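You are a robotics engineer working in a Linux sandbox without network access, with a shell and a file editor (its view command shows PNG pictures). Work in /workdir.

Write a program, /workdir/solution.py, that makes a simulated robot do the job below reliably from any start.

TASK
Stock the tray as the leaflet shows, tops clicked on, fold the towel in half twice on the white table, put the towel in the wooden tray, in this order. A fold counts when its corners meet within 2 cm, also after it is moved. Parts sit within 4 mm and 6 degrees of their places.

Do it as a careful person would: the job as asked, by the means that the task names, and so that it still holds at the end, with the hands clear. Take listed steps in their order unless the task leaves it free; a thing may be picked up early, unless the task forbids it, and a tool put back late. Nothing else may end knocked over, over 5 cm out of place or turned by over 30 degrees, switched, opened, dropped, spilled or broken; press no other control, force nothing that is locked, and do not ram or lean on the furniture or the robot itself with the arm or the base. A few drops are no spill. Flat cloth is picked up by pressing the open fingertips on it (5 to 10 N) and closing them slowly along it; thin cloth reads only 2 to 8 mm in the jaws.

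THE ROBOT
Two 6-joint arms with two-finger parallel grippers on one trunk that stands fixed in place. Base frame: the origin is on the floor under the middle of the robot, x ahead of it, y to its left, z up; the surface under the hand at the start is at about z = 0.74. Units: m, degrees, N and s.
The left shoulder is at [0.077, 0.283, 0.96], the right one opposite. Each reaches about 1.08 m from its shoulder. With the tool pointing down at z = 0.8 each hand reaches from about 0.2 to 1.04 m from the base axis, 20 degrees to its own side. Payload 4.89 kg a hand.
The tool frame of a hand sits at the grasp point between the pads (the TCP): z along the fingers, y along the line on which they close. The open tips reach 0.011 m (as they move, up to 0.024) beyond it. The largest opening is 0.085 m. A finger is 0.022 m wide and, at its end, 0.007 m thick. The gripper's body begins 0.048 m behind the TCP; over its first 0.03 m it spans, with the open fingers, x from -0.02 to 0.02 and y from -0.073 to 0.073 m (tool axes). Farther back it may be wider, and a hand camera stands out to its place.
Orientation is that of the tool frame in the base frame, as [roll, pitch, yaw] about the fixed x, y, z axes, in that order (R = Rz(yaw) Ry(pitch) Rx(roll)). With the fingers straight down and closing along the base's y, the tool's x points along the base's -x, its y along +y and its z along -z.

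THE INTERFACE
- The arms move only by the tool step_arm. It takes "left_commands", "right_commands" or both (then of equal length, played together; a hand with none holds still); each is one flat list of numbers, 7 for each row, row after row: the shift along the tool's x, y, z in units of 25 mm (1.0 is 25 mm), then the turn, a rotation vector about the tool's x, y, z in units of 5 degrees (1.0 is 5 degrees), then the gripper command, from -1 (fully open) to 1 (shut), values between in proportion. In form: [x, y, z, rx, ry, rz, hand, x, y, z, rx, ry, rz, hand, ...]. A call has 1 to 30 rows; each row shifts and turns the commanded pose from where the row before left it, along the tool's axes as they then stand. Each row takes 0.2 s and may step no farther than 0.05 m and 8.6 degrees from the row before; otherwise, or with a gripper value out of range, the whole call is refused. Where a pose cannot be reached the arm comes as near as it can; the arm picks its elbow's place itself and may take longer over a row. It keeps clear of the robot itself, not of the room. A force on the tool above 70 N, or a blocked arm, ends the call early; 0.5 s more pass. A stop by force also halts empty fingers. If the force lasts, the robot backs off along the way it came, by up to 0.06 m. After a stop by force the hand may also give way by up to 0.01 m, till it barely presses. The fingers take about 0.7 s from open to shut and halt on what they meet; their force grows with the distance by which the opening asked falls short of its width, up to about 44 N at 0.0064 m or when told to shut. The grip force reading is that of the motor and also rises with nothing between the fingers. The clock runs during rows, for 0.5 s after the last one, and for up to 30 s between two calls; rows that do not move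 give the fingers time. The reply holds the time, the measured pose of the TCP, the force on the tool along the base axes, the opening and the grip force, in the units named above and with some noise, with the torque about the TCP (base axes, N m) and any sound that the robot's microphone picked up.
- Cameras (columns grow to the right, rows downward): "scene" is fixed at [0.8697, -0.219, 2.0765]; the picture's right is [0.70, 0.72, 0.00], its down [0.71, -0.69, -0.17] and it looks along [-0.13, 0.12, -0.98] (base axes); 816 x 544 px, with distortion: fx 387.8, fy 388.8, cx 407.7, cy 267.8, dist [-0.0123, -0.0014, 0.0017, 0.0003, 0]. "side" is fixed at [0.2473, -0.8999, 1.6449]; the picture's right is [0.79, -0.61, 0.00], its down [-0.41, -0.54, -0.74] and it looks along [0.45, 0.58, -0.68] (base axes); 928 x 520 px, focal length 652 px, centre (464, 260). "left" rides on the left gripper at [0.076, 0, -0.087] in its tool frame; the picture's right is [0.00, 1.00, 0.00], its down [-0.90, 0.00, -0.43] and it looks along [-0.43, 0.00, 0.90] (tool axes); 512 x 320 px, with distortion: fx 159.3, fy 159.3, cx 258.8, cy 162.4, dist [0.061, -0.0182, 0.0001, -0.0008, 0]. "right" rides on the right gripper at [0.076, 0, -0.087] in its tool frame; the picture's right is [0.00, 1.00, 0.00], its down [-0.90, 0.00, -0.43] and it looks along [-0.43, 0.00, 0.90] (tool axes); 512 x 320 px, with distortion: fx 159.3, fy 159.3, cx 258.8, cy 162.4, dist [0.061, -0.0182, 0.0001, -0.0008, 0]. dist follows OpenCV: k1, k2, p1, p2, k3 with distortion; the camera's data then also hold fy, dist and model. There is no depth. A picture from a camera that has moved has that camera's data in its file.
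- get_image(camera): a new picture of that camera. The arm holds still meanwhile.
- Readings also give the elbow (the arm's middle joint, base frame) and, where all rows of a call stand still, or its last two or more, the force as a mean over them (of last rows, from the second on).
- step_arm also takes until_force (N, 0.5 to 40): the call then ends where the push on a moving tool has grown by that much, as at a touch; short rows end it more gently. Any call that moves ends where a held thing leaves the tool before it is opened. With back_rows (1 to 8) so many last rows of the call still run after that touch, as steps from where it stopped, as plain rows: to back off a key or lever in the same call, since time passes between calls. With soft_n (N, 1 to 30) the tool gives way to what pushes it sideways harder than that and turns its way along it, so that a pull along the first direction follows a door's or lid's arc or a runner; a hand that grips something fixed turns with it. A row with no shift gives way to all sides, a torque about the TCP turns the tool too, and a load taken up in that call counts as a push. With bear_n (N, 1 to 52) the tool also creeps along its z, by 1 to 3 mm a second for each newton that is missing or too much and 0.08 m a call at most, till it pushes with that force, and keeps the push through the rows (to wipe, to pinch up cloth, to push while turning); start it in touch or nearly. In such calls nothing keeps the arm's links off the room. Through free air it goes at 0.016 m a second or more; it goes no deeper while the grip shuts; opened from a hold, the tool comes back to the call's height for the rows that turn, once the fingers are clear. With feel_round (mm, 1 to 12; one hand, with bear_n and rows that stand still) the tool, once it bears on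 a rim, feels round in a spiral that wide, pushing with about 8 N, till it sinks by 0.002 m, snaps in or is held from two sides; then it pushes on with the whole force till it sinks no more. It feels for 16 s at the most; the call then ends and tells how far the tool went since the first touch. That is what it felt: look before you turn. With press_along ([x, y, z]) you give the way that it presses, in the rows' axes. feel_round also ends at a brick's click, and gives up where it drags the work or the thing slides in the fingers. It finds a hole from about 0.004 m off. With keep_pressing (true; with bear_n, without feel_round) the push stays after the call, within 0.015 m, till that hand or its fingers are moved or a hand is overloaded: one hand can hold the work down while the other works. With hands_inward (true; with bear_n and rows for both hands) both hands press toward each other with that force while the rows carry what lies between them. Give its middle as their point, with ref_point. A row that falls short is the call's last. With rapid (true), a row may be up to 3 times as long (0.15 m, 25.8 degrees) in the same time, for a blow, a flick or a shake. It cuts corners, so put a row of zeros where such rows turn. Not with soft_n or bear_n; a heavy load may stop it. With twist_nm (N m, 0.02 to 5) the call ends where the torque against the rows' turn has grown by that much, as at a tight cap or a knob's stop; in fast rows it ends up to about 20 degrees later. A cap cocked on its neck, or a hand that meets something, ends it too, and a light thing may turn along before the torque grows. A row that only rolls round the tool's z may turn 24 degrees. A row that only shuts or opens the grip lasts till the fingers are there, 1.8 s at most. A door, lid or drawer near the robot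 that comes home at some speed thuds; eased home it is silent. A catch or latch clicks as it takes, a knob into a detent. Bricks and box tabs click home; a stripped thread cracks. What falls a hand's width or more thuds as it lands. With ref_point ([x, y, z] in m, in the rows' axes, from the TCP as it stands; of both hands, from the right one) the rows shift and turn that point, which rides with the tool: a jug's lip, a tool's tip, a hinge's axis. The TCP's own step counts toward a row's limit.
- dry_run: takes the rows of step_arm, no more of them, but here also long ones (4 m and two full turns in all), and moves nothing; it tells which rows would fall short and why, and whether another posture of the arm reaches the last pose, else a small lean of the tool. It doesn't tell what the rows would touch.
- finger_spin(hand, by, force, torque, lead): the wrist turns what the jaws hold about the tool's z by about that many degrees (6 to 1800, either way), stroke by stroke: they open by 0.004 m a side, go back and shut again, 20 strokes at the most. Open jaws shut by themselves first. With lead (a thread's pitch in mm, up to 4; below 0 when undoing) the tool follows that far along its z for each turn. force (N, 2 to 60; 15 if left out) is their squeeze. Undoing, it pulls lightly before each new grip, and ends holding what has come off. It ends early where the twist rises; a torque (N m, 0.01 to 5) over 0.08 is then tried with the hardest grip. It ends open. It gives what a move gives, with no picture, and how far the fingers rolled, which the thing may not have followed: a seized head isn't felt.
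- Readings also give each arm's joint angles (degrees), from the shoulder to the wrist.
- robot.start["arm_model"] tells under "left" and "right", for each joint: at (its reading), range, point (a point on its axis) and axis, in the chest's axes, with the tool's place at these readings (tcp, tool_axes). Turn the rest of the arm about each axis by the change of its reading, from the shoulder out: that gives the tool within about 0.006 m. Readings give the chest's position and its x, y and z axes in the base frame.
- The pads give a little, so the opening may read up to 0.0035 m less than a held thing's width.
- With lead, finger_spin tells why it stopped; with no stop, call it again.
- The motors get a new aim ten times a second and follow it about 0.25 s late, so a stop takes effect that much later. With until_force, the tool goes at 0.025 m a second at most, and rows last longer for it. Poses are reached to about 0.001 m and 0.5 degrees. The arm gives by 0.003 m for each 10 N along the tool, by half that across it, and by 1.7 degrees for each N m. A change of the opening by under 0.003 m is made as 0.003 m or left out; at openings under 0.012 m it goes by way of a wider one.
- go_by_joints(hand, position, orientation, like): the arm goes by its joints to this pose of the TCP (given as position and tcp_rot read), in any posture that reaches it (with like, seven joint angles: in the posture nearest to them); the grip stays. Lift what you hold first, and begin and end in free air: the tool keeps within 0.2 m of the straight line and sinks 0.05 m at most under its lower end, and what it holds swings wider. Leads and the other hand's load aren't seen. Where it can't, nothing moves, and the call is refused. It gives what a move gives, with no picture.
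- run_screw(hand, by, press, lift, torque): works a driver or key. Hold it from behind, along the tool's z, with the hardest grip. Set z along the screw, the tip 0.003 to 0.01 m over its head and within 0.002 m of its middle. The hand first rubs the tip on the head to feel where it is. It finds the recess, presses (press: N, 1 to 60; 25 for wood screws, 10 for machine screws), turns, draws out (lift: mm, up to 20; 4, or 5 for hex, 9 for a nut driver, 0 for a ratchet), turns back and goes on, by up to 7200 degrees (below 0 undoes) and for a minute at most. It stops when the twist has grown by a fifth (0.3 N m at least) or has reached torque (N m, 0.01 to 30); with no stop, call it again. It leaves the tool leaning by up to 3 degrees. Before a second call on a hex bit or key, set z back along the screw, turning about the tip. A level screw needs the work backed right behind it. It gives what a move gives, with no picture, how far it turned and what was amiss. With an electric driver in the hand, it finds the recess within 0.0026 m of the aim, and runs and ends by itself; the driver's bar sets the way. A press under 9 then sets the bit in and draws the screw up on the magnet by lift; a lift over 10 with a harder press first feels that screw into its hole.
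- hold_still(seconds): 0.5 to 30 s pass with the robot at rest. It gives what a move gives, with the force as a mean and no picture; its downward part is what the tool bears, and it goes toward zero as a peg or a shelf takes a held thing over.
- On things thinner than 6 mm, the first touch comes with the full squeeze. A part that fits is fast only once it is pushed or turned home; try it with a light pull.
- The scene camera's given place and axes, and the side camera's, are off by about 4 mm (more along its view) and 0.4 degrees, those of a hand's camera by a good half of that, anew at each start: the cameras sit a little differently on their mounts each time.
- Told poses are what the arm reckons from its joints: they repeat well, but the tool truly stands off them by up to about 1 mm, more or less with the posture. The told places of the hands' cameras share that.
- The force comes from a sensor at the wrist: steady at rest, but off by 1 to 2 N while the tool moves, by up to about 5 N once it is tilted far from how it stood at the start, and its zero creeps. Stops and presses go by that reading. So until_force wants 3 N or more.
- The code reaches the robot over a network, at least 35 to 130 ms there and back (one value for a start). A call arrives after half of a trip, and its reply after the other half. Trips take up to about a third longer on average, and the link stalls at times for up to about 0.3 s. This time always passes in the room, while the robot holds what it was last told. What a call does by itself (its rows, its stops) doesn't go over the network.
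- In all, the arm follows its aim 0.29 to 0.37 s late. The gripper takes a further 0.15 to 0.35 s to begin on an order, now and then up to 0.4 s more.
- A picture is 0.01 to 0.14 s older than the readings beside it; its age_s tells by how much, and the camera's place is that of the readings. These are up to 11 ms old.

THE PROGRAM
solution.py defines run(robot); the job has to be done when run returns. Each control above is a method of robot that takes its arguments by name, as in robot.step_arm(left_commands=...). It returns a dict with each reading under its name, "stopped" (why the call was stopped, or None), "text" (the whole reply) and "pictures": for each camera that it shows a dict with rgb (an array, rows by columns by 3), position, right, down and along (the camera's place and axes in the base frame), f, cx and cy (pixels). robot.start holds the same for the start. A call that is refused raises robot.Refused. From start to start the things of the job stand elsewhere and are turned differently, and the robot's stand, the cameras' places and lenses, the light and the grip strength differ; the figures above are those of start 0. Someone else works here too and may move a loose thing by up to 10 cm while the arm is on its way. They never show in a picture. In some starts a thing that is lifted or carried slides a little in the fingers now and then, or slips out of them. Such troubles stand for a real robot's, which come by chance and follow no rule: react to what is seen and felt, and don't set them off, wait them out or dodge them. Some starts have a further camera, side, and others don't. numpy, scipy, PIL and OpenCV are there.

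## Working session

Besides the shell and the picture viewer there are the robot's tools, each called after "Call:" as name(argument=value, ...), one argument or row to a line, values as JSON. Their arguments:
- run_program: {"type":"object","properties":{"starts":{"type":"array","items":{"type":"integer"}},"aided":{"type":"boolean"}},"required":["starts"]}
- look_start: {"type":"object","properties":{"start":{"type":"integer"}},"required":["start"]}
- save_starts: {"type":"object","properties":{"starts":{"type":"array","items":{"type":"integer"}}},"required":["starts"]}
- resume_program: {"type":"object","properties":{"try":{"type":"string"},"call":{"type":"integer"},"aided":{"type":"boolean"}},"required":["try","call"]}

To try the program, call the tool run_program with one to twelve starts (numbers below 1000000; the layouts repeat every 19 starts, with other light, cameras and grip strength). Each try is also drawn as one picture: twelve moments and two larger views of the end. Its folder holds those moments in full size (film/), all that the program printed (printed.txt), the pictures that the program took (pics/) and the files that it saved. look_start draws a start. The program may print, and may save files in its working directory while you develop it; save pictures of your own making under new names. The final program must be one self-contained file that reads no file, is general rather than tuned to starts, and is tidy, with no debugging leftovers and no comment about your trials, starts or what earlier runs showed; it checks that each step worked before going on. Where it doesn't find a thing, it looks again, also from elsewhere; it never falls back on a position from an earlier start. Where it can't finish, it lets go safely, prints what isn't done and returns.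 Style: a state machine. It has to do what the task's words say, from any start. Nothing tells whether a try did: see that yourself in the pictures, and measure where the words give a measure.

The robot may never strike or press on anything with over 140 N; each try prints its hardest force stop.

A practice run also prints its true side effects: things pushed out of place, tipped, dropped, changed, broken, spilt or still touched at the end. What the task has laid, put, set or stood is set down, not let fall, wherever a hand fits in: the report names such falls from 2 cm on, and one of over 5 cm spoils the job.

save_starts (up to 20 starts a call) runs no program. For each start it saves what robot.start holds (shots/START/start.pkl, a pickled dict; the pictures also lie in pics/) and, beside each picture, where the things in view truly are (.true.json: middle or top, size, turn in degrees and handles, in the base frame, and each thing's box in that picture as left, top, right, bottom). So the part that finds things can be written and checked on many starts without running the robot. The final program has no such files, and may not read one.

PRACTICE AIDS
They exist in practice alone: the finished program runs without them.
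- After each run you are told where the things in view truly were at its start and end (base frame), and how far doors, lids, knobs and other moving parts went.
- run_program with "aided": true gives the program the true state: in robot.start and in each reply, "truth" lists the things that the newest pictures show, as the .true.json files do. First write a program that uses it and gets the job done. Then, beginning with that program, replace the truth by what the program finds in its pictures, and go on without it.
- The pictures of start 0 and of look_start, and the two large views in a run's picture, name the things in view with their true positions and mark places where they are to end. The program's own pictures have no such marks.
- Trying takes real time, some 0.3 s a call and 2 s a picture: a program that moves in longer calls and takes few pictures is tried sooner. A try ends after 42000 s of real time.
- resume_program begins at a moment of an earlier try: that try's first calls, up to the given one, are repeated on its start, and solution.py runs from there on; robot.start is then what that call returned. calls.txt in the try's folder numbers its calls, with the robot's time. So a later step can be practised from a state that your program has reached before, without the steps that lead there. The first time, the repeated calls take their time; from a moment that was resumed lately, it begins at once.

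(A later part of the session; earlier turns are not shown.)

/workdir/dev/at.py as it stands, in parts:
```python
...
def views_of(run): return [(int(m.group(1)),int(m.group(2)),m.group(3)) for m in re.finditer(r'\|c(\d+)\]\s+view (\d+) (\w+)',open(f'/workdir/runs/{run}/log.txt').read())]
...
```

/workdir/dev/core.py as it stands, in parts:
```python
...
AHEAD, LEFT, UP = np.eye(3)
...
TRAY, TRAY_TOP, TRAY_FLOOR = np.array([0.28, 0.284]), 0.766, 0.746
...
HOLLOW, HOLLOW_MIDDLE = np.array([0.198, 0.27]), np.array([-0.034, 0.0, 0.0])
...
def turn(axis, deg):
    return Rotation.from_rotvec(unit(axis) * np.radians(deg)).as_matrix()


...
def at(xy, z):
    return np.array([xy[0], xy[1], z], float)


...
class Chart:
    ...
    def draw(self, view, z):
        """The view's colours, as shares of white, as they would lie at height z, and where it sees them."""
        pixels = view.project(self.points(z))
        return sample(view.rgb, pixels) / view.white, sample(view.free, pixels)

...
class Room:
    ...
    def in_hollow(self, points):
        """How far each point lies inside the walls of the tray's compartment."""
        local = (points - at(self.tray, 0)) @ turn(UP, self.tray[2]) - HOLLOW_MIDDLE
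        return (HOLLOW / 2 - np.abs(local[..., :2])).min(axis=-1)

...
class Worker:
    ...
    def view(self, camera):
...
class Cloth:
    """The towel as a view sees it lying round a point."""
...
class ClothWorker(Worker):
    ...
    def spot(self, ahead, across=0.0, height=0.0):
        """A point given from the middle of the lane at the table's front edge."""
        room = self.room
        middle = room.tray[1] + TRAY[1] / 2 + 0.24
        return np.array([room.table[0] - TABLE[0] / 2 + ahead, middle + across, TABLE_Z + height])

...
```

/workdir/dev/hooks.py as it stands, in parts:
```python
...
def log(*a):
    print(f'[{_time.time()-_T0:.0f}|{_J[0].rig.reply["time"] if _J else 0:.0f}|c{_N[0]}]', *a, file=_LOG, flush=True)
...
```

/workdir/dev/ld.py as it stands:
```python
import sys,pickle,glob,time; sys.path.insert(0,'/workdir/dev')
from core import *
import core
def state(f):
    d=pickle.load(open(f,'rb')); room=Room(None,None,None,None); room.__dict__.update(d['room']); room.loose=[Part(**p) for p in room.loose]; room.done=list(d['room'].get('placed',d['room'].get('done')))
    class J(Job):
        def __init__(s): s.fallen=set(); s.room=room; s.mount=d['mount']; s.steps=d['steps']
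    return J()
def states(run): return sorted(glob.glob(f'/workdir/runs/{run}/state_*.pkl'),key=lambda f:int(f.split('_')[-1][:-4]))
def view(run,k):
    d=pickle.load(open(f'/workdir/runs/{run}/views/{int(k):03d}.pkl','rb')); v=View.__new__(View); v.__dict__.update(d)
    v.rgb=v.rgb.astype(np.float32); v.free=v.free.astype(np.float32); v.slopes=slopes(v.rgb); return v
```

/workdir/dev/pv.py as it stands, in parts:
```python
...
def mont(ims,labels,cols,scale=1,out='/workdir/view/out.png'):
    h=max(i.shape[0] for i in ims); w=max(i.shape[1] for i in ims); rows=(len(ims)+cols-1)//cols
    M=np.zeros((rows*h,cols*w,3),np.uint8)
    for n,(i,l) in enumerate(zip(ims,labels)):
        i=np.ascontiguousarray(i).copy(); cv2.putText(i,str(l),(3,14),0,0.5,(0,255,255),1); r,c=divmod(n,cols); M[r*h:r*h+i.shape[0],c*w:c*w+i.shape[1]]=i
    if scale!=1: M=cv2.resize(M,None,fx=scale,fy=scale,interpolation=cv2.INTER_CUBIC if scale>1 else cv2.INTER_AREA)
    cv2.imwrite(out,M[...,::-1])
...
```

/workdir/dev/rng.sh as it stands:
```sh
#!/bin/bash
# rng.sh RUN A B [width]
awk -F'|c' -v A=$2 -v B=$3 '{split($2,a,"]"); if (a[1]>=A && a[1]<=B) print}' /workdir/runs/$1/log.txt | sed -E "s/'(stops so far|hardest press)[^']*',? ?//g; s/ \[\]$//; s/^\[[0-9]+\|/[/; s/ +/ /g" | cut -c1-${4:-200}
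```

```bash
cd /workdir; grep -E "LAG|TRUE|stretch|side" runs/018_start11/log.txt | cut -c1-200; cat dev/crop.py; cat dev/pv.py
```

```text
[1146|758|c5]   stretch 221
[1152|760|c6] LAG 0.0
[1153|760|c7]   TRUE [[85,133,557],[86,-94,522],[91,-121,139],[97,-28,197]] L:c0[22, 0, -30] R:c1[-2, 20, 12]
[1154|760|c8]     view 2 side
[1177|766|c14]   stretch 217
[1184|768|c15] LAG 0.04
[1185|768|c16]   TRUE [[79,130,517],[87,-93,519],[96,-187,143],[150,91,130]] L:c0[22, -1, -30] R:c1[-2, 18, 15]
[1186|768|c17]     view 6 side
[1208|774|c23]   stretch 206
[1215|776|c24] LAG 0.08
[1216|776|c25]   TRUE [[71,125,478],[86,-88,520],[139,-220,154],[122,39,93]] L:c0[22, 0, -31] R:c1[-1, 19, 14]
[1217|776|c26]     view 10 side
[1237|782|c32]   stretch 186
[1243|784|c33] LAG 0.12
[1243|784|c34]   TRUE [[64,115,439],[86,-77,520],[176,-139,153],[94,-17,67]] L:c0[21, 0, -30] R:c1[-1, 20, 13]
[1244|784|c35]     view 14 side
[1268|792|c41]   stretch 209
[1275|793|c42] LAG 0.08
[1276|793|c43]   TRUE [[71,127,478],[85,-88,521],[121,-217,151],[132,45,94]] L:c0[21, 0, -30] R:c1[-1, 20, 12]
[1277|793|c44]     view 18 side
[1326|807|c50]   TRUE [[193,126,47],[270,-91,22],[-19,-170,-109],[-15,114,-121]] L:c0[21, 0, -29] R:c1[0, 21, 11]
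[1327|807|c51]     view 22 side
[1351|813|c55]   TRUE [[119,127,138],[179,-88,155],[29,-184,5],[31,109,8]] L:c0[21, 0, -30] R:c1[-1, 20, 12]
[1352|813|c56]     view 26 side
"""crop.py cols size run:k,k ... -> view/out.png ; crops round the towel's true corners"""
import sys; sys.path.insert(0,'/workdir/dev')
from pv import *
import ld
cols=int(sys.argv[1]); S=int(sys.argv[2]); ims=[];ls=[]
for a in sys.argv[3:]:
    run,ks=a.split(':')
    for k in ks.split(','):
        v=ld.view(run,k); im=v.rgb.astype(np.uint8); t=[t for t in (v.truth or []) if t['name']=='towel']
        px=None
        if t:
            px=v.project(np.array(t[0]['own_corners'])); q=np.clip(px,0,[im.shape[1],im.shape[0]]); (l,tp),(r,b)=q.min(0),q.max(0); cx,cy=(l+r)/2,(tp+b)/2; h=max(r-l,b-tp,120)/2*1.25
        else: cx,cy,h=im.shape[1]/2,im.shape[0]/2,im.shape[1]/2
        M=np.array([[S/2/h,0,S/2-cx*S/2/h],[0,S/2/h,S/2-cy*S/2/h]]); o=cv2.warpAffine(im,M,(S,S),flags=cv2.INTER_CUBIC)
        if px is not None:
            for i,p in enumerate(px@M[:,:2].T+M[:,2]): cv2.circle(o,tuple(int(x) for x in p),3,(0,255,0),1); cv2.putText(o,str(i),(int(p[0])+4,int(p[1])),0,.4,(0,255,0),1)
        ims.append(o); ls.append(f'{run[4:]} {k} {v.camera}')
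mont(ims,ls,cols)
"""pv.py run:viewnumber ... -> view/out.png montage of stored views"""
import sys,pickle,cv2,numpy as np
def get(run,k): return pickle.load(open(f'/workdir/runs/{run}/views/{int(k):03d}.pkl','rb'))
def mont(ims,labels,cols,scale=1,out='/workdir/view/out.png'):
    h=max(i.shape[0] for i in ims); w=max(i.shape[1] for i in ims); rows=(len(ims)+cols-1)//cols
    M=np.zeros((rows*h,cols*w,3),np.uint8)
    for n,(i,l) in enumerate(zip(ims,labels)):
        i=np.ascontiguousarray(i).copy(); cv2.putText(i,str(l),(3,14),0,0.5,(0,255,255),1); r,c=divmod(n,cols); M[r*h:r*h+i.shape[0],c*w:c*w+i.shape[1]]=i
    if scale!=1: M=cv2.resize(M,None,fx=scale,fy=scale,interpolation=cv2.INTER_CUBIC if scale>1 else cv2.INTER_AREA)
    cv2.imwrite(out,M[...,::-1])
if __name__=='__main__':
    cols=int(sys.argv[1]); ims=[];ls=[]
    for a in sys.argv[2:]:
        run,ks=a.split(':')
        for k in ks.split(','):
            v=get(run,k); im=v['rgb']; ims.append(im[:230] if v['camera'] in('left','right') else cv2.resize(im,(512,int(512*im.shape[0]/im.shape[1])))); ls.append(f'{run[4:]} {k} {v["camera"]}')
    mont(ims,ls,cols)
```

```bash
cd /workdir && python dev/crop.py 4 340 018_start11:2,6,10,14,18,22,26,25
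```

```text
(no output)
```

View /workdir/view/out.png

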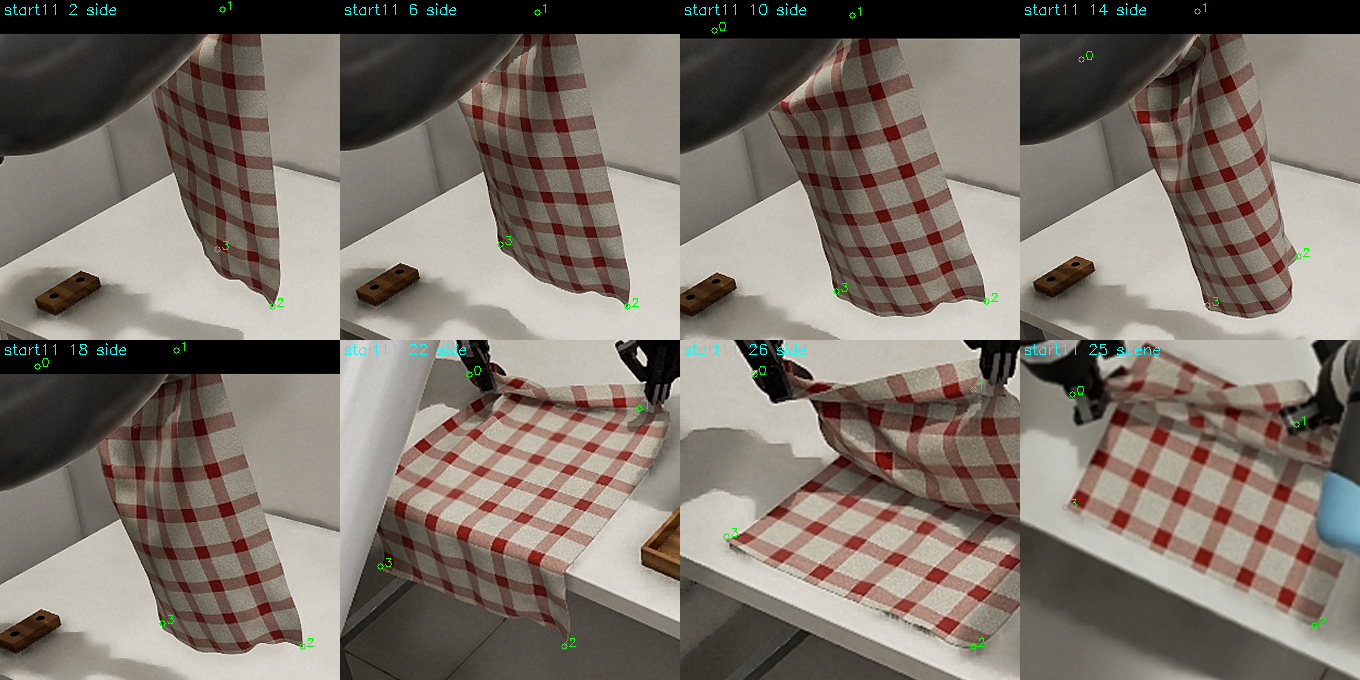

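```bash
cd /workdir && dev/rng.sh 017_start14 368 396 200 | grep -v "view "; grep -h "  pinch " runs/017_start*/log.txt | awk '{print $(NF)}' | tr '\n' ' '; echo; for s in 0 2 4 8 9 11 14 15 17 18; do echo -n "$s: "; grep -A14 "STATE gather" runs/017_start$s/log.txt | grep "  pinch " | awk '{print $(NF)}' | tr '\n' ' '; echo; done; python dev/at.py 4 top 017_start14:369,378 017_start0:558,567
```

```text
[773|c368] step_arm 1 L [590.2, 136.6, 950.0] F[-0.1, 0.6, 0.3] w30.0 R [590.5, -202.4, 949.1] F[0.3, -0.3, 0.8] w30.0 
[774|c368] STATE gather
[774|c369] step_arm 4 L [685.1, 186.1, 1040.0] F[-0.1, 0.8, 0.7] w85.1 R [685.0, -253.6, 1039.7] F[0.4, -0.1, 0.4] w85.1 
[776|c373] step_arm 10 L [676.1, -9.4, 890.4] F[-0.5, 0.6, 0.2] w85.1 R [359.9, -499.8, 1150.6] F[0.5, -0.5, 1.2] w85.1 
[779|c374] step_arm 3 L [676.9, -8.0, 821.6] F[-0.1, 0.4, 1.1] w50.3 
[780|c375] step_arm 17 {'until_force': 4} L [677.6, -8.5, 764.1] F[-0.1, 0.6, 2.3] w50.3 
[784|c376] step_arm 11 {'bear_n': 7} L [677.8, -7.7, 766.6] F[1.2, 1.2, 7.0] w0.0 
[792|c376] pinch left False [677, -8] 0.0
[792|c376] TROUBLE in gather the towel did not come up in the jaws
[792|c376] STATE regroup
[792|c377] step_arm 8 L [677.7, -8.6, 947.5] F[-0.1, 0.5, 0.0] w0.0 R [360.1, -499.6, 1150.7] F[0.3, -0.2, 0.7] w85.1 
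[795|c377] STATE gather
[795|c378] step_arm 10 L [684.5, 186.5, 1040.2] F[-0.3, 0.5, -0.1] w85.1 R [684.9, -252.8, 1039.6] F[0.1, -0.5, 0.5] w85.1 
[797|c382] step_arm 10 L [669.0, -20.5, 889.7] F[-0.3, 0.3, 0.6] w85.1 R [358.4, -498.4, 1150.6] F[0.5, 0.3, 0.4] w85.1 
[800|c383] step_arm 3 L [669.1, -19.9, 889.9] F[-0.4, 0.0, 0.3] w85.1 R [358.1, -498.2, 1150.4] F[0.7, 0.3, 0.1] w85.1 
[802|c384] step_arm 3 L [668.4, -21.0, 821.0] F[-0.6, 0.8, -0.1] w50.0 
[803|c385] step_arm 17 {'until_force': 4} L [669.1, -20.3, 764.2] F[-0.4, 0.6, 2.0] w50.3 
[807|c386] step_arm 11 {'bear_n': 7} L [669.6, -19.9, 767.0] F[1.5, 1.3, 6.9] w0.0 
[815|c386] pinch left False [669, -20] 0.0
[815|c386] TROUBLE in gather the towel did not come up in the jaws
[815|c386] STATE regroup
[815|c387] step_arm 8 L [669.3, -19.5, 946.8] F[-0.2, 0.4, -0.2] w0.0 R [357.9, -498.3, 1150.5] F[0.2, -0.2, 0.7] w85.1 
[818|c387] STATE gather
[818|c388] step_arm 10 L [685.2, 187.0, 1039.4] F[-0.1, 0.4, 0.1] w85.1 R [685.3, -252.9, 1039.7] F[0.3, -0.7, 0.9] w85.1 
[820|c392] step_arm 10 L [658.6, -45.7, 889.5] F[-0.6, 0.9, 0.6] w85.1 R [361.6, -502.5, 1149.3] F[0.6, 0.2, 0.5] w85.1 
[824|c393] step_arm 3 L [658.5, -45.6, 889.5] F[-0.6, 0.8, 0.6] w85.1 R [361.4, -502.1, 1149.4] F[0.3, -0.2, 0.6] w85.1 
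[825|c394] step_arm 3 L [656.7, -43.8, 821.3] F[0.2, 0.8, 0.4] w50.0 
[826|c395] step_arm 17 {'until_force': 4} L [657.4, -44.7, 764.7] F[-0.7, 0.6, 2.0] w50.0 
[830|c396] step_arm 11 {'bear_n': 7} L [657.7, -44.3, 766.9] F[1.1, 2.3, 7.2] w0.0 
[839|c396] pinch left False [657, -44] 0.0
[839|c396] TROUBLE in gather the towel did not come up in the jaws
2.3 1.7 1.2 1.7 0.0 0.0 0.0 7.2 2.4 1.6 1.9 4.5 2.4 1.9 2.4 2.4 4.4 1.5 1.5 0.0 0.0 0.0 7.2 2.0 5.2 3.5 0.0 0.0 0.0 2.0 7.5 2.3 4.4 3.6 1.6 2.0 3.6 12.5 1.6 1.9 11.5 1.9 5.6 2.9 2.1 2.3 5.5 0.0 0.0 3.9 2.3 2.1 1.6 2.1 7.7 1.3 1.6 1.3 1.6 1.9 6.1 2.0 2.9 1.9 2.4 1.7 1.7 1.9 7.8 5.9 2.2 2.2 1.5 1.5 0.0 0.0 1.9 
0: 2.3 1.2 0.0 0.0 0.0 
2: 2.1 5.5 2.3 1.6 
4: 7.7 1.6 6.1 
8: 2.9 2.4 
9: 5.9 2.2 
11: 7.2 1.6 4.5 1.9 
14: 4.4 0.0 0.0 0.0 
15: 7.2 5.2 
17: 7.5 4.4 2.0 
18: 12.5 1.9 5.6 
```

View /workdir/view/out.png

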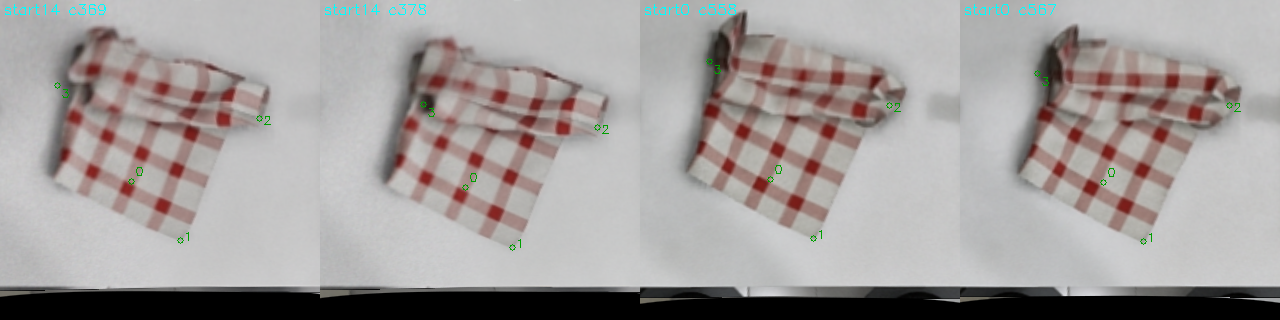

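```bash
cd /workdir && for a in "9 626 664" "11 981 1030" "2 616 661"; do set -- $a; echo "== $1"; dev/rng.sh 017_start$1 $2 $3 200 | grep -E "TRUE|TROUBLE|STATE stow|uppermost|scoop"; done; dev/rng.sh 017_start9 652 663 200; dev/rng.sh 017_start0 325 342 420 | grep -v view; cat dev/tr.py
```

```text
== 9
[1332|c626] TRUE [[285,107,32],[25,114,3],[23,108,4],[284,111,32]] L:c0[9, 1, -21] R:c0[-199, -1, 35]
[1344|c635] TRUE [[30,110,7],[24,114,2],[23,107,3],[29,113,6]]
[1348|c638] uppermost 135 [563, 137, 747] [35, 58] flaw 8 c3 err [-1, 7, 1]
[1348|c638] uppermost 225 [562, -96, 747] [58, 40] flaw 0 c2 err [4, -220, 4]
[1370|c653] scoop True [4.4, 4.1]
[1370|c654] TRUE [[-3,105,23],[-4,104,21],[-6,99,24],[-3,107,22]] L:c1[9, -2, -15] R:c2[-188, 3, 35]
[1370|c654] STATE stow
[1388|c660] TRUE [[88,-275,16],[76,-275,9],[74,-281,9],[88,-273,13]]
[1397|c664] TROUBLE in check_tray the towel does not lie folded in the tray
== 11
[2026|c981] TRUE [[285,114,30],[11,95,10],[14,98,4],[286,111,27]] L:c3[11, 1, -18] R:c3[-199, -1, 39]
[2038|c990] TRUE [[14,96,6],[13,99,4],[17,100,3],[23,94,9]]
[2041|c993] uppermost 135 [504, 67, 747] [17, 59] flaw 0 c3 err [-4, 2, -2]
[2041|c993] uppermost 225 [521, -159, 747] [59, 59] flaw 0 c3 err [13, -224, -2]
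[2064|c1008] scoop True [4.5, 4.0]
[2064|c1009] TRUE [[-11,107,33],[-10,109,32],[-6,112,25],[-5,105,28]] L:c3[6, 1, -20] R:c3[-194, -3, 32]
[2064|c1009] STATE stow
== 2
[1292|c616] TRUE [[26,110,1],[286,105,36],[285,94,37],[26,109,3]] L:c2[-1, -1, -25] R:c2[-181, 0, 24]
[1309|c625] TRUE [[27,111,1],[41,111,6],[36,104,4],[27,110,3]]
[1313|c628] uppermost 135 [523, 130, 747] [30, 45] flaw 0 c1 err [-3, 2, 1]
[1313|c628] uppermost 225 [516, -89, 747] [44, 36] flaw 25 c2 err [-5, -210, 3]
[1345|c650] scoop True [4.4, 4.4]
[1345|c651] TRUE [[-15,94,33],[-8,97,30],[-10,89,31],[-16,91,36]] L:c1[2, 2, -24] R:c2[-182, 0, 24]
[1345|c651] STATE stow
[1363|c657] TRUE [[57,-295,49],[63,-291,50],[60,-299,47],[54,-298,50]]
[1372|c661] TROUBLE in check_tray the towel does not lie folded in the tray
[1366|c652] step_arm 8 L [564.8, 112.2, 787.0] F[-0.8, -1.6, 0.4] w85.1 R [565.3, -77.2, 786.2] F[4.6, -2.9, -0.7] w85.1 
[1368|c653] step_arm 9 L [524.4, 115.2, 771.1] F[0.2, -1.8, 5.8] w4.4 R [524.6, -80.8, 771.7] F[7.3, -2.6, 4.2] w4.1 
[1370|c653] scoop True [4.4, 4.1]
[1370|c654] view 170 scene
[1370|c654] TRUE [[-3,105,23],[-4,104,21],[-6,99,24],[-3,107,22]] L:c1[9, -2, -15] R:c2[-188, 3, 35]
[1370|c654] STATE stow
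[1370|c655] step_arm 15 L [706.1, 114.7, 949.9] F[0.4, -1.9, 0.0] w4.1 R [704.6, -78.9, 950.2] F[2.5, -1.4, -1.0] w4.1 
[1374|c656] step_arm 26 L [741.4, -267.6, 932.1] F[-1.0, -1.7, 0.9] w4.1 R [741.7, -462.5, 931.4] F[3.1, -1.7, -1.3] w4.1 
[1380|c657] step_arm 21 L [615.9, -266.2, 780.6] F[-0.6, -1.5, 3.9] w4.1 R [616.5, -463.7, 779.2] F[5.1, -3.4, 0.7] w4.1 
[1385|c658] step_arm 4 L [628.0, -266.9, 787.3] F[-0.2, -1.3, 0.0] w29.6 R [628.4, -463.2, 786.9] F[4.3, -3.7, -0.6] w30.3 
[1387|c659] step_arm 3 L [595.5, -266.8, 801.2] F[0.2, -1.6, 0.6] w29.6 R [595.7, -462.9, 801.3] F[4.9, -2.9, -0.8] w30.3 
[1388|c660] view 171 scene
[1388|c660] TRUE [[88,-275,16],[76,-275,9],[74,-281,9],[88,-273,13]]
[1388|c660] STATE check_tray
[1388|c661] step_arm 4 L [595.3, -266.1, 899.6] F[0.1, -1.7, 0.5] w29.6 R [595.9, -463.0, 899.9] F[5.3, -2.8, -0.6] w30.3 
[1390|c662] step_arm 16 L [357.4, 419.6, 1147.7] F[-0.2, -1.1, 0.2] w29.6 
[1393|c663] step_arm 14 R [761.8, -365.8, 938.8] F[1.1, 0.1, 0.0] w30.3 
[676|c325] step_arm 6 L [444.4, 187.3, 938.0] F[-0.4, 0.0, 0.3] w0.0 R [443.8, -152.2, 939.7] F[-1.1, 0.6, -0.2] w0.0 
[678|c327] flattened 135 [382, 160, 741] near [377, 158, 741] c1 err [0, 3, 0]
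[678|c327] flattened 225 [357, -89, 741] near [365, -94, 741] c0 err [-14, -29, 9]
[678|c328] step_arm 6 L [436.5, 130.7, 777.0] F[-0.8, -0.4, 0.6] w0.0 R [412.3, -59.1, 777.3] F[-0.9, 0.2, 0.7] w0.0 
[680|c329] step_arm 8 {'until_force': 3} L [436.3, 130.9, 766.3] F[-0.8, -0.5, 1.2] w0.0 R [412.6, -59.1, 766.6] F[-1.3, 0.2, 1.8] w0.0 
[682|c330] step_arm 5 {'bear_n': 4} L [436.4, 130.9, 766.0] F[-1.0, -0.9, 3.1] w0.0 R [412.1, -58.6, 766.4] F[-0.5, -0.1, 3.6] w0.0 
[684|c331] step_arm 3 {'bear_n': 4} L [422.6, 111.5, 766.7] F[-0.7, -0.1, 0.1] w0.0 R [423.2, -74.3, 766.1] F[-1.6, 2.0, 8.3] w0.0 
[685|c332] step_arm 6 L [443.8, 187.4, 940.4] F[-0.4, 0.2, 0.5] w0.0 R [443.2, -152.6, 937.6] F[-0.8, 1.0, -0.3] w0.0 
[687|c334] flattened 135 [366, 139, 741] near [365, 141, 741] c1 err [-3, 2, 9]
[687|c334] flattened 225 [368, -111, 741] near [371, -112, 741] c0 err [-9, -32, 0]
[687|c335] step_arm 15 L [369.4, 120.3, 775.4] F[-3.4, 0.1, 1.6] w85.3 R [369.8, -92.2, 775.8] F[-0.5, 2.0, 3.4] w85.3 
[691|c336] step_arm 4 L [372.6, 120.1, 748.7] F[-3.0, 0.3, 1.2] w85.3 R [372.0, -91.3, 749.1] F[-0.1, 1.8, 3.1] w85.3 ["left hand out of reach, approached as far as the arm can: row 3 (row 3: the arm would meet the robot's body; short by 0.011 m and 0.0 degrees)", "right hand out of reach, approached as far as the arm can: row 3 (row 3: the arm would meet the robot's body; short by 0.011 m and 0.0 degrees)"]
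[692|c337] step_arm 14 {'until_force': 4} L [374.0, 120.1, 748.8] F[-2.9, 0.2, 1.2] w85.3 R [375.2, -91.3, 748.7] F[-0.3, 2.0, 3.1] w85.3 
[696|c338] step_arm 8 L [415.4, 120.0, 785.9] F[-3.0, 0.3, 0.7] w85.3 R [414.1, -91.9, 786.0] F[-0.6, 2.5, 3.6] w85.3 
[698|c339] step_arm 9 L [373.4, 124.0, 769.6] F[-2.8, 0.2, 1.3] w2.0 R [373.3, -95.1, 769.9] F[-0.1, 1.8, 3.2] w0.0 
[700|c339] scoop False [2.0, 0.0]
[700|c340] step_arm 4 L [385.1, 122.8, 778.3] F[-3.2, 0.1, 0.8] w29.9 R [385.1, -94.6, 778.5] F[-0.8, 2.2, 3.0] w29.9 
[707|c341] step_arm 4 L [345.5, 124.4, 777.7] F[-2.7, 0.3, 1.2] w29.9 R [345.3, -95.1, 778.3] F[0.0, 2.4, 3.0] w29.9 
[708|c342] TRUE [[-2,-99,1],[-16,116,-13],[231,111,21],[159,-96,62]]
[708|c342] STATE take_edge
"""tr.py run -> when things truly moved (by view)"""
import sys,pickle,glob,numpy as np,re
run=sys.argv[1]; names=sys.argv[2:]
calls={int(m.group(2)):m.group(1) for m in re.finditer(r'\|c(\d+)\]\s+view (\d+)',open(f'/workdir/runs/{run}/log.txt').read())}
last={}
for f in sorted(glob.glob(f'/workdir/runs/{run}/views/*.pkl')):
    d=pickle.load(open(f,'rb')); k=int(f[-7:-4])
    for t in d['truth'] or []:
        if 'centre' in t and any(n in t['name'] for n in names):
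            c=np.array(t['centre']); L=last.setdefault(t['name'],[])
            if not any(np.linalg.norm(c-o)<.002 for o in L): L.append(c); print('view',k,'call',calls.get(k),t['name'],c,t.get('yaw'),t.get('tilt'))
```

```bash
cd /workdir && cat > /tmp/ct.py <<'E'
import sys; sys.path.insert(0,'/workdir/dev')
from at import *
ims=[];ls=[]
for run,c in (('017_start9',660),('017_start2',657)):
    V=views_of(run); k=[k for cc,k,cam in V if cc>c and cam=='right'][0]; v=view(run,k); J=state(states(run)[-1])
    goal = at(J.room.tray, TRAY_FLOOR) + turn(UP, J.room.tray[2]) @ HOLLOW_MIDDLE
    cl=Cloth(v,goal+.008*UP); col,seen=cl.chart.draw(v,cl.z)
    ims+= [np.uint8(np.clip(col*200,0,255))[::-1,::-1], cv2.cvtColor(np.uint8(np.clip(cl.red*600,0,255))[::-1,::-1],cv2.COLOR_GRAY2RGB)]; ls+=[run,'red']
    ims.append(v.rgb.astype(np.uint8)); ls.append('raw')
    inside=J.room.in_hollow(np.dstack([cl.chart.xy,cl.chart.xy[...,:1]]))
    for name,m in (('wood',(inside<0.003)&(cl.red>.055)),('cloth',(inside>0.015)&(cl.red>.055))):
        q=col[m]; r,g,b=q.T
        print(run,name,len(q),'r',np.percentile(r,[1,10,50,90,99]).round(2),'r-g',np.percentile(r-g,[1,10,50,90,99]).round(2),'hue',np.percentile((g-b)/(r-b+1e-6),[1,10,50,90,99]).round(2))
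pv.mont(ims,ls,3)
E
python /tmp/ct.py
```

```text
017_start9 wood 3489 r [0.04 0.07 0.16 0.39 0.59] r-g [0.03 0.04 0.09 0.27 0.3 ] hue [0.01 0.05 0.26 0.36 0.39]
017_start9 cloth 15815 r [0.45 0.59 0.73 0.88 0.92] r-g [0.11 0.14 0.16 0.45 0.54] hue [0.05 0.07 0.24 0.28 0.32]
017_start2 wood 2409 r [0.05 0.07 0.14 0.42 0.63] r-g [0.03 0.04 0.08 0.27 0.31] hue [0.   0.06 0.28 0.37 0.4 ]
017_start2 cloth 13114 r [0.46 0.59 0.74 0.86 0.89] r-g [0.09 0.11 0.14 0.4  0.52] hue [0.04 0.06 0.22 0.26 0.31]
```

View /workdir/view/out.png

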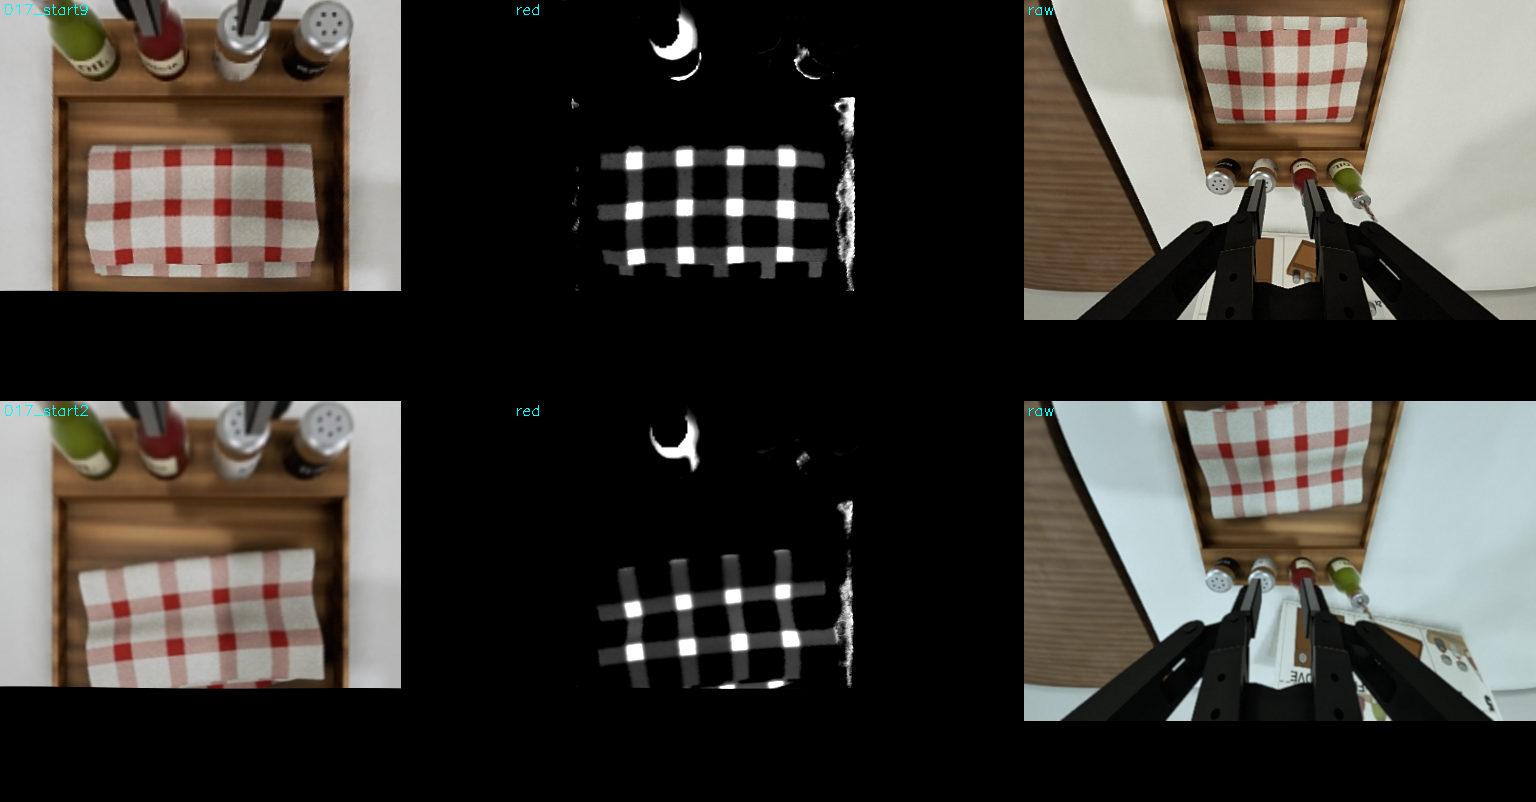

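```bash
cd /workdir && cat > /tmp/col.py <<'E'
import sys,re; sys.path.insert(0,'/workdir/dev')
from at import *
for s in (0,2,4,8,9,11,14,15,17,18):
    run=f'017_start{s}'; J=state(states(run)[-1]); ks=[]; last=[]
    for l in open(f'/workdir/runs/{run}/log.txt'):
        m=re.search(r'view (\d+) (left|right)',l)
        if m: last.append(int(m.group(1)))
        if re.search(r'  (corner|stacked|uppermost) 225',l): ks+=last[-2:]
    Q={'left':[],'right':[]}
    for k in ks[:12]:
        v=view(run,k); cl=Cloth(v,J.spot(.1,0,.002),.13); col,_=cl.chart.draw(v,cl.z)
        m=cv2.erode(np.uint8(cl.red>.055),np.ones((3,3)))>0; Q[v.camera].append(col[m])
    for cam,q in Q.items():
        r,g,b=np.vstack(q).T
        print(s,cam,len(r),'r',np.percentile(r,[.1,1,10,50]).round(2),'r-g',np.percentile(r-g,[.1,1,10,50]).round(2),'yel',np.percentile((g-b)/(r+g),[50,90,99,99.9]).round(3))
E
python /tmp/col.py
```

```text
0 left 156955 r [0.1  0.22 0.58 0.79] r-g [0.05 0.08 0.13 0.17] yel [0.021 0.03  0.053 0.112]
0 right 157928 r [0.35 0.42 0.57 0.75] r-g [0.08 0.1  0.13 0.16] yel [0.022 0.029 0.04  0.053]
2 left 119949 r [0.37 0.46 0.66 0.84] r-g [0.09 0.1  0.13 0.16] yel [0.026 0.033 0.041 0.05 ]
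2 right 114195 r [0.34 0.46 0.64 0.82] r-g [0.09 0.1  0.13 0.15] yel [0.028 0.033 0.038 0.044]
4 left 14572 r [0.37 0.47 0.65 0.77] r-g [0.11 0.12 0.14 0.23] yel [0.039 0.048 0.059 0.078]
4 right 15238 r [0.38 0.52 0.65 0.77] r-g [0.11 0.13 0.14 0.22] yel [0.038 0.048 0.058 0.079]
8 left 27259 r [0.31 0.4  0.56 0.74] r-g [0.08 0.1  0.13 0.16] yel [0.025 0.032 0.042 0.058]
8 right 24815 r [0.37 0.42 0.55 0.71] r-g [0.08 0.1  0.12 0.15] yel [0.027 0.036 0.047 0.056]
9 left 83864 r [0.25 0.4  0.63 0.8 ] r-g [0.09 0.11 0.14 0.17] yel [0.033 0.041 0.055 0.08 ]
9 right 87141 r [0.28 0.43 0.6  0.79] r-g [0.1  0.11 0.14 0.16] yel [0.035 0.042 0.056 0.079]
11 left 99296 r [0.24 0.4  0.64 0.81] r-g [0.09 0.11 0.14 0.17] yel [0.032 0.039 0.053 0.086]
11 right 99780 r [0.32 0.44 0.62 0.79] r-g [0.1  0.11 0.14 0.17] yel [0.034 0.043 0.058 0.073]
14 left 11182 r [0.38 0.48 0.63 0.82] r-g [0.07 0.09 0.12 0.15] yel [0.012 0.018 0.025 0.03 ]
14 right 11613 r [0.36 0.49 0.62 0.8 ] r-g [0.08 0.09 0.12 0.14] yel [0.014 0.017 0.019 0.021]
15 left 104257 r [0.38 0.51 0.69 0.85] r-g [0.09 0.11 0.13 0.16] yel [0.028 0.037 0.048 0.065]
15 right 102611 r [0.39 0.51 0.66 0.82] r-g [0.1  0.12 0.13 0.16] yel [0.032 0.038 0.046 0.056]
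17 left 31788 r [0.05 0.22 0.5  0.78] r-g [0.04 0.07 0.11 0.15] yel [0.013 0.023 0.045 0.078]
17 right 31834 r [0.3  0.39 0.57 0.78] r-g [0.07 0.09 0.12 0.14] yel [0.013 0.017 0.023 0.028]
18 left 115995 r [0.36 0.47 0.62 0.79] r-g [0.08 0.11 0.13 0.16] yel [0.023 0.032 0.043 0.053]
18 right 116848 r [0.32 0.48 0.6  0.77] r-g [0.07 0.1  0.13 0.16] yel [0.027 0.033 0.042 0.052]
```

```bash
cd /workdir && dev/rng.sh 017_start7 262 330 260 | grep -v "view " | head -60
```

```text
[549|c262] step_arm 12 R [714.5, -58.0, 793.4] F[-0.5, -0.6, 0.9] w60.5 
[552|c263] examine right top True [696.1, -131.7, 740.0] dir 0 score 0.73 err [0.1, -0.7, 0.5] tilt 0
[552|c264] step_arm 3 R [696.5, -131.8, 796.7] F[-0.3, -0.9, 0.2] w60.5 
[554|c265] step_arm 8 {'until_force': 6} R [695.6, -131.7, 765.5] F[-0.2, -0.9, 0.4] w60.5 
[556|c266] step_arm 1 R [695.7, -131.8, 765.6] F[-0.3, -0.7, 0.7] w42.0 
[558|c267] step_arm 2 R [695.8, -131.7, 775.7] F[-0.5, -1.1, -0.6] w42.0 
[560|c267] STATE fit [('top', 3)]
[560|c268] step_arm 25 R [724.8, -312.0, 787.0] F[-0.5, -0.4, 1.5] w0.0 ['stopped in row 11 (right hand): the held thing left the tool; the commanded pose is now the measured one']
[563|c268] TROUBLE in fit a hand did not get where it should (stopped in row 11 (right hand): the held thing left the tool; the commanded pose is now the measured one)
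[563|c268] STATE recover [('top', 3)]
[563|c269] step_arm 3 L [358.0, 418.6, 1150.9] F[-0.6, -1.0, 0.4] w58.0 R [725.1, -311.8, 787.0] F[-0.1, -0.5, 1.7] w0.0 
[564|c269] STATE survey [('top', 3)]
[564|c270] step_arm 11 L [735.1, 388.9, 960.7] F[-0.4, -0.1, 0.7] w85.3 R [764.8, -571.2, 958.9] F[-0.2, -0.6, -0.5] w85.3 
[568|c273] step_arm 6 L [915.4, 389.8, 959.9] F[-0.3, -0.8, 0.1] w85.3 R [784.5, -370.4, 959.4] F[-0.9, -0.9, 0.1] w85.3 
[570|c276] step_arm 7 L [1065.1, 348.1, 960.0] F[-0.7, 0.3, 0.9] w85.3 R [915.5, -151.4, 959.2] F[-0.5, -0.7, 0.0] w85.3 
[573|c279] step_arm 16 L [1064.6, 148.8, 960.8] F[-0.5, 1.1, 1.1] w85.3 R [360.3, -502.2, 1147.9] F[-0.2, -0.6, 0.2] w85.3 
[578|c280] step_arm 3 L [1064.7, 149.0, 960.8] F[-0.9, 0.9, 1.3] w85.3 R [360.5, -502.2, 1148.0] F[-0.1, -0.4, 0.1] w85.3 
[579|c282] step_arm 6 L [914.7, 129.0, 960.3] F[-0.3, 0.2, 0.2] w85.3 R [360.8, -500.0, 1150.3] F[-0.3, -0.8, 0.3] w85.3 
[581|c284] step_arm 5 L [735.5, 130.3, 960.2] F[-0.2, -0.4, 0.4] w85.3 R [359.7, -500.7, 1149.6] F[-0.4, -0.5, -0.1] w85.3 
[582|c286] step_arm 7 L [765.0, -150.8, 959.5] F[-0.1, -0.2, 0.5] w85.3 R [359.8, -500.3, 1149.8] F[-0.2, -0.7, 0.4] w85.3 
[585|c287] inventory [('top', [727.7, -333.9], 0.49)] tray [ 0.7692 -0.3654 -0.1539] table [ 0.9352 -0.0709] {'left': [2.7, 1.9, -1.0, 6.5, -4.7, -0.4], 'right': [0.4, 3.5, 1.8, 3.5, 0.4, -1.4], 'scene': [2.9, 0.1, -4.2, 0.8, 4.6, -6.7], 'side': [0.0, 0.0, 0.0
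[585|c287] STATE choose [('top', 3)]
[585|c287] STATE fetch [('top', 3)]
[585|c288] step_arm 11 L [779.2, -292.1, 824.8] F[-1.2, 0.4, 1.5] w60.0 
[590|c289] examine left top True [726.5, -332.1, 763.0] dir -6 score 0.52 err [-1.5, 0.9, 0.5] tilt 180
[590|c290] step_arm 16 L [724.3, -329.0, 802.9] F[-0.3, 0.0, 1.3] w60.0 
[594|c291] step_arm 8 {'until_force': 6} L [723.7, -330.3, 773.9] F[-0.9, -0.2, 1.4] w60.0 
[596|c292] step_arm 1 L [723.6, -330.4, 774.3] F[-0.5, 0.1, 1.5] w42.0 
[598|c293] step_arm 2 L [723.9, -330.5, 784.0] F[-0.9, 0.1, 0.7] w42.0 
[600|c293] STATE turn_over [('top', 3)]
[600|c294] step_arm 30 L [792.2, 250.7, 786.7] F[-0.2, -0.6, 0.7] w41.5 
[606|c295] step_arm 30 L [427.7, 417.9, 1079.3] F[0.2, -0.3, -0.1] w41.5 
[613|c296] step_arm 6 L [355.8, 417.5, 1150.4] F[-0.6, -0.5, 0.6] w41.5 
[615|c297] step_arm 3 L [355.6, 417.5, 1150.3] F[-0.8, -0.3, 0.3] w41.5 
[616|c298] step_arm 21 R [712.8, -96.4, 982.5] F[0.0, -1.1, 0.3] w64.5 
[622|c299] step_arm 3 R [712.8, -96.6, 982.7] F[0.0, -0.9, 0.2] w64.5 
[623|c300] step_arm 30 L [651.9, 47.5, 1033.3] F[-3.0, 0.2, 3.1] w41.5 
[631|c301] step_arm 4 L [681.6, 10.0, 1021.4] F[-3.2, 0.0, 3.2] w41.5 
[632|c302] step_arm 13 {'until_force': 6} R [691.5, -22.8, 1011.3] F[-0.8, -1.1, 0.7] w64.5 
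[636|c303] step_arm 1 R [691.6, -23.4, 1013.1] F[-0.8, -2.4, 5.2] w42.0 
[638|c304] step_arm 3 L [681.5, 11.4, 1019.9] F[-3.2, -0.2, 3.2] w57.3 
[641|c305] step_arm 2 L [672.9, 41.9, 1018.6] F[-3.7, 0.2, 3.3] w57.3 
[642|c306] step_arm 5 R [711.1, -96.0, 983.9] F[-0.2, -0.2, 0.5] w42.0 
[644|c307] step_arm 17 L [360.6, 420.8, 1149.7] F[0.1, -0.7, 0.2] w57.3 
[648|c307] STATE hand_over [('top', 3)]
[648|c307] TROUBLE in hand_over no clear way for the right hand
[648|c307] STATE recover [('top', 3)]
[648|c308] step_arm 3 L [360.9, 421.0, 1150.0] F[0.4, -0.4, 0.3] w57.3 R [710.8, -95.9, 984.2] F[-0.3, -0.9, 0.3] w42.0 
[651|c308] TROUBLE in recover no clear way for the right hand
[651|c308] STATE recover [('top', 3)]
[651|c309] step_arm 3 L [360.9, 421.0, 1150.0] F[0.0, -0.3, 0.3] w57.3 R [710.8, -95.9, 984.2] F[-0.4, -0.9, 0.3] w42.0 
[653|c309] TROUBLE in recover no clear way for the right hand
[653|c309] STATE recover [('top', 3)]
[653|c310] step_arm 3 L [360.9, 421.0, 1150.0] F[0.0, -0.3, 0.0] w57.3 R [710.8, -95.9, 984.2] F[-0.4, -0.9, 0.3] w42.0 
[655|c310] TROUBLE in recover no clear way for the right hand
[655|c311] step_arm 2 L [360.5, 419.9, 1149.9] F[0.0, 0.5, 0.2] w85.3 
```

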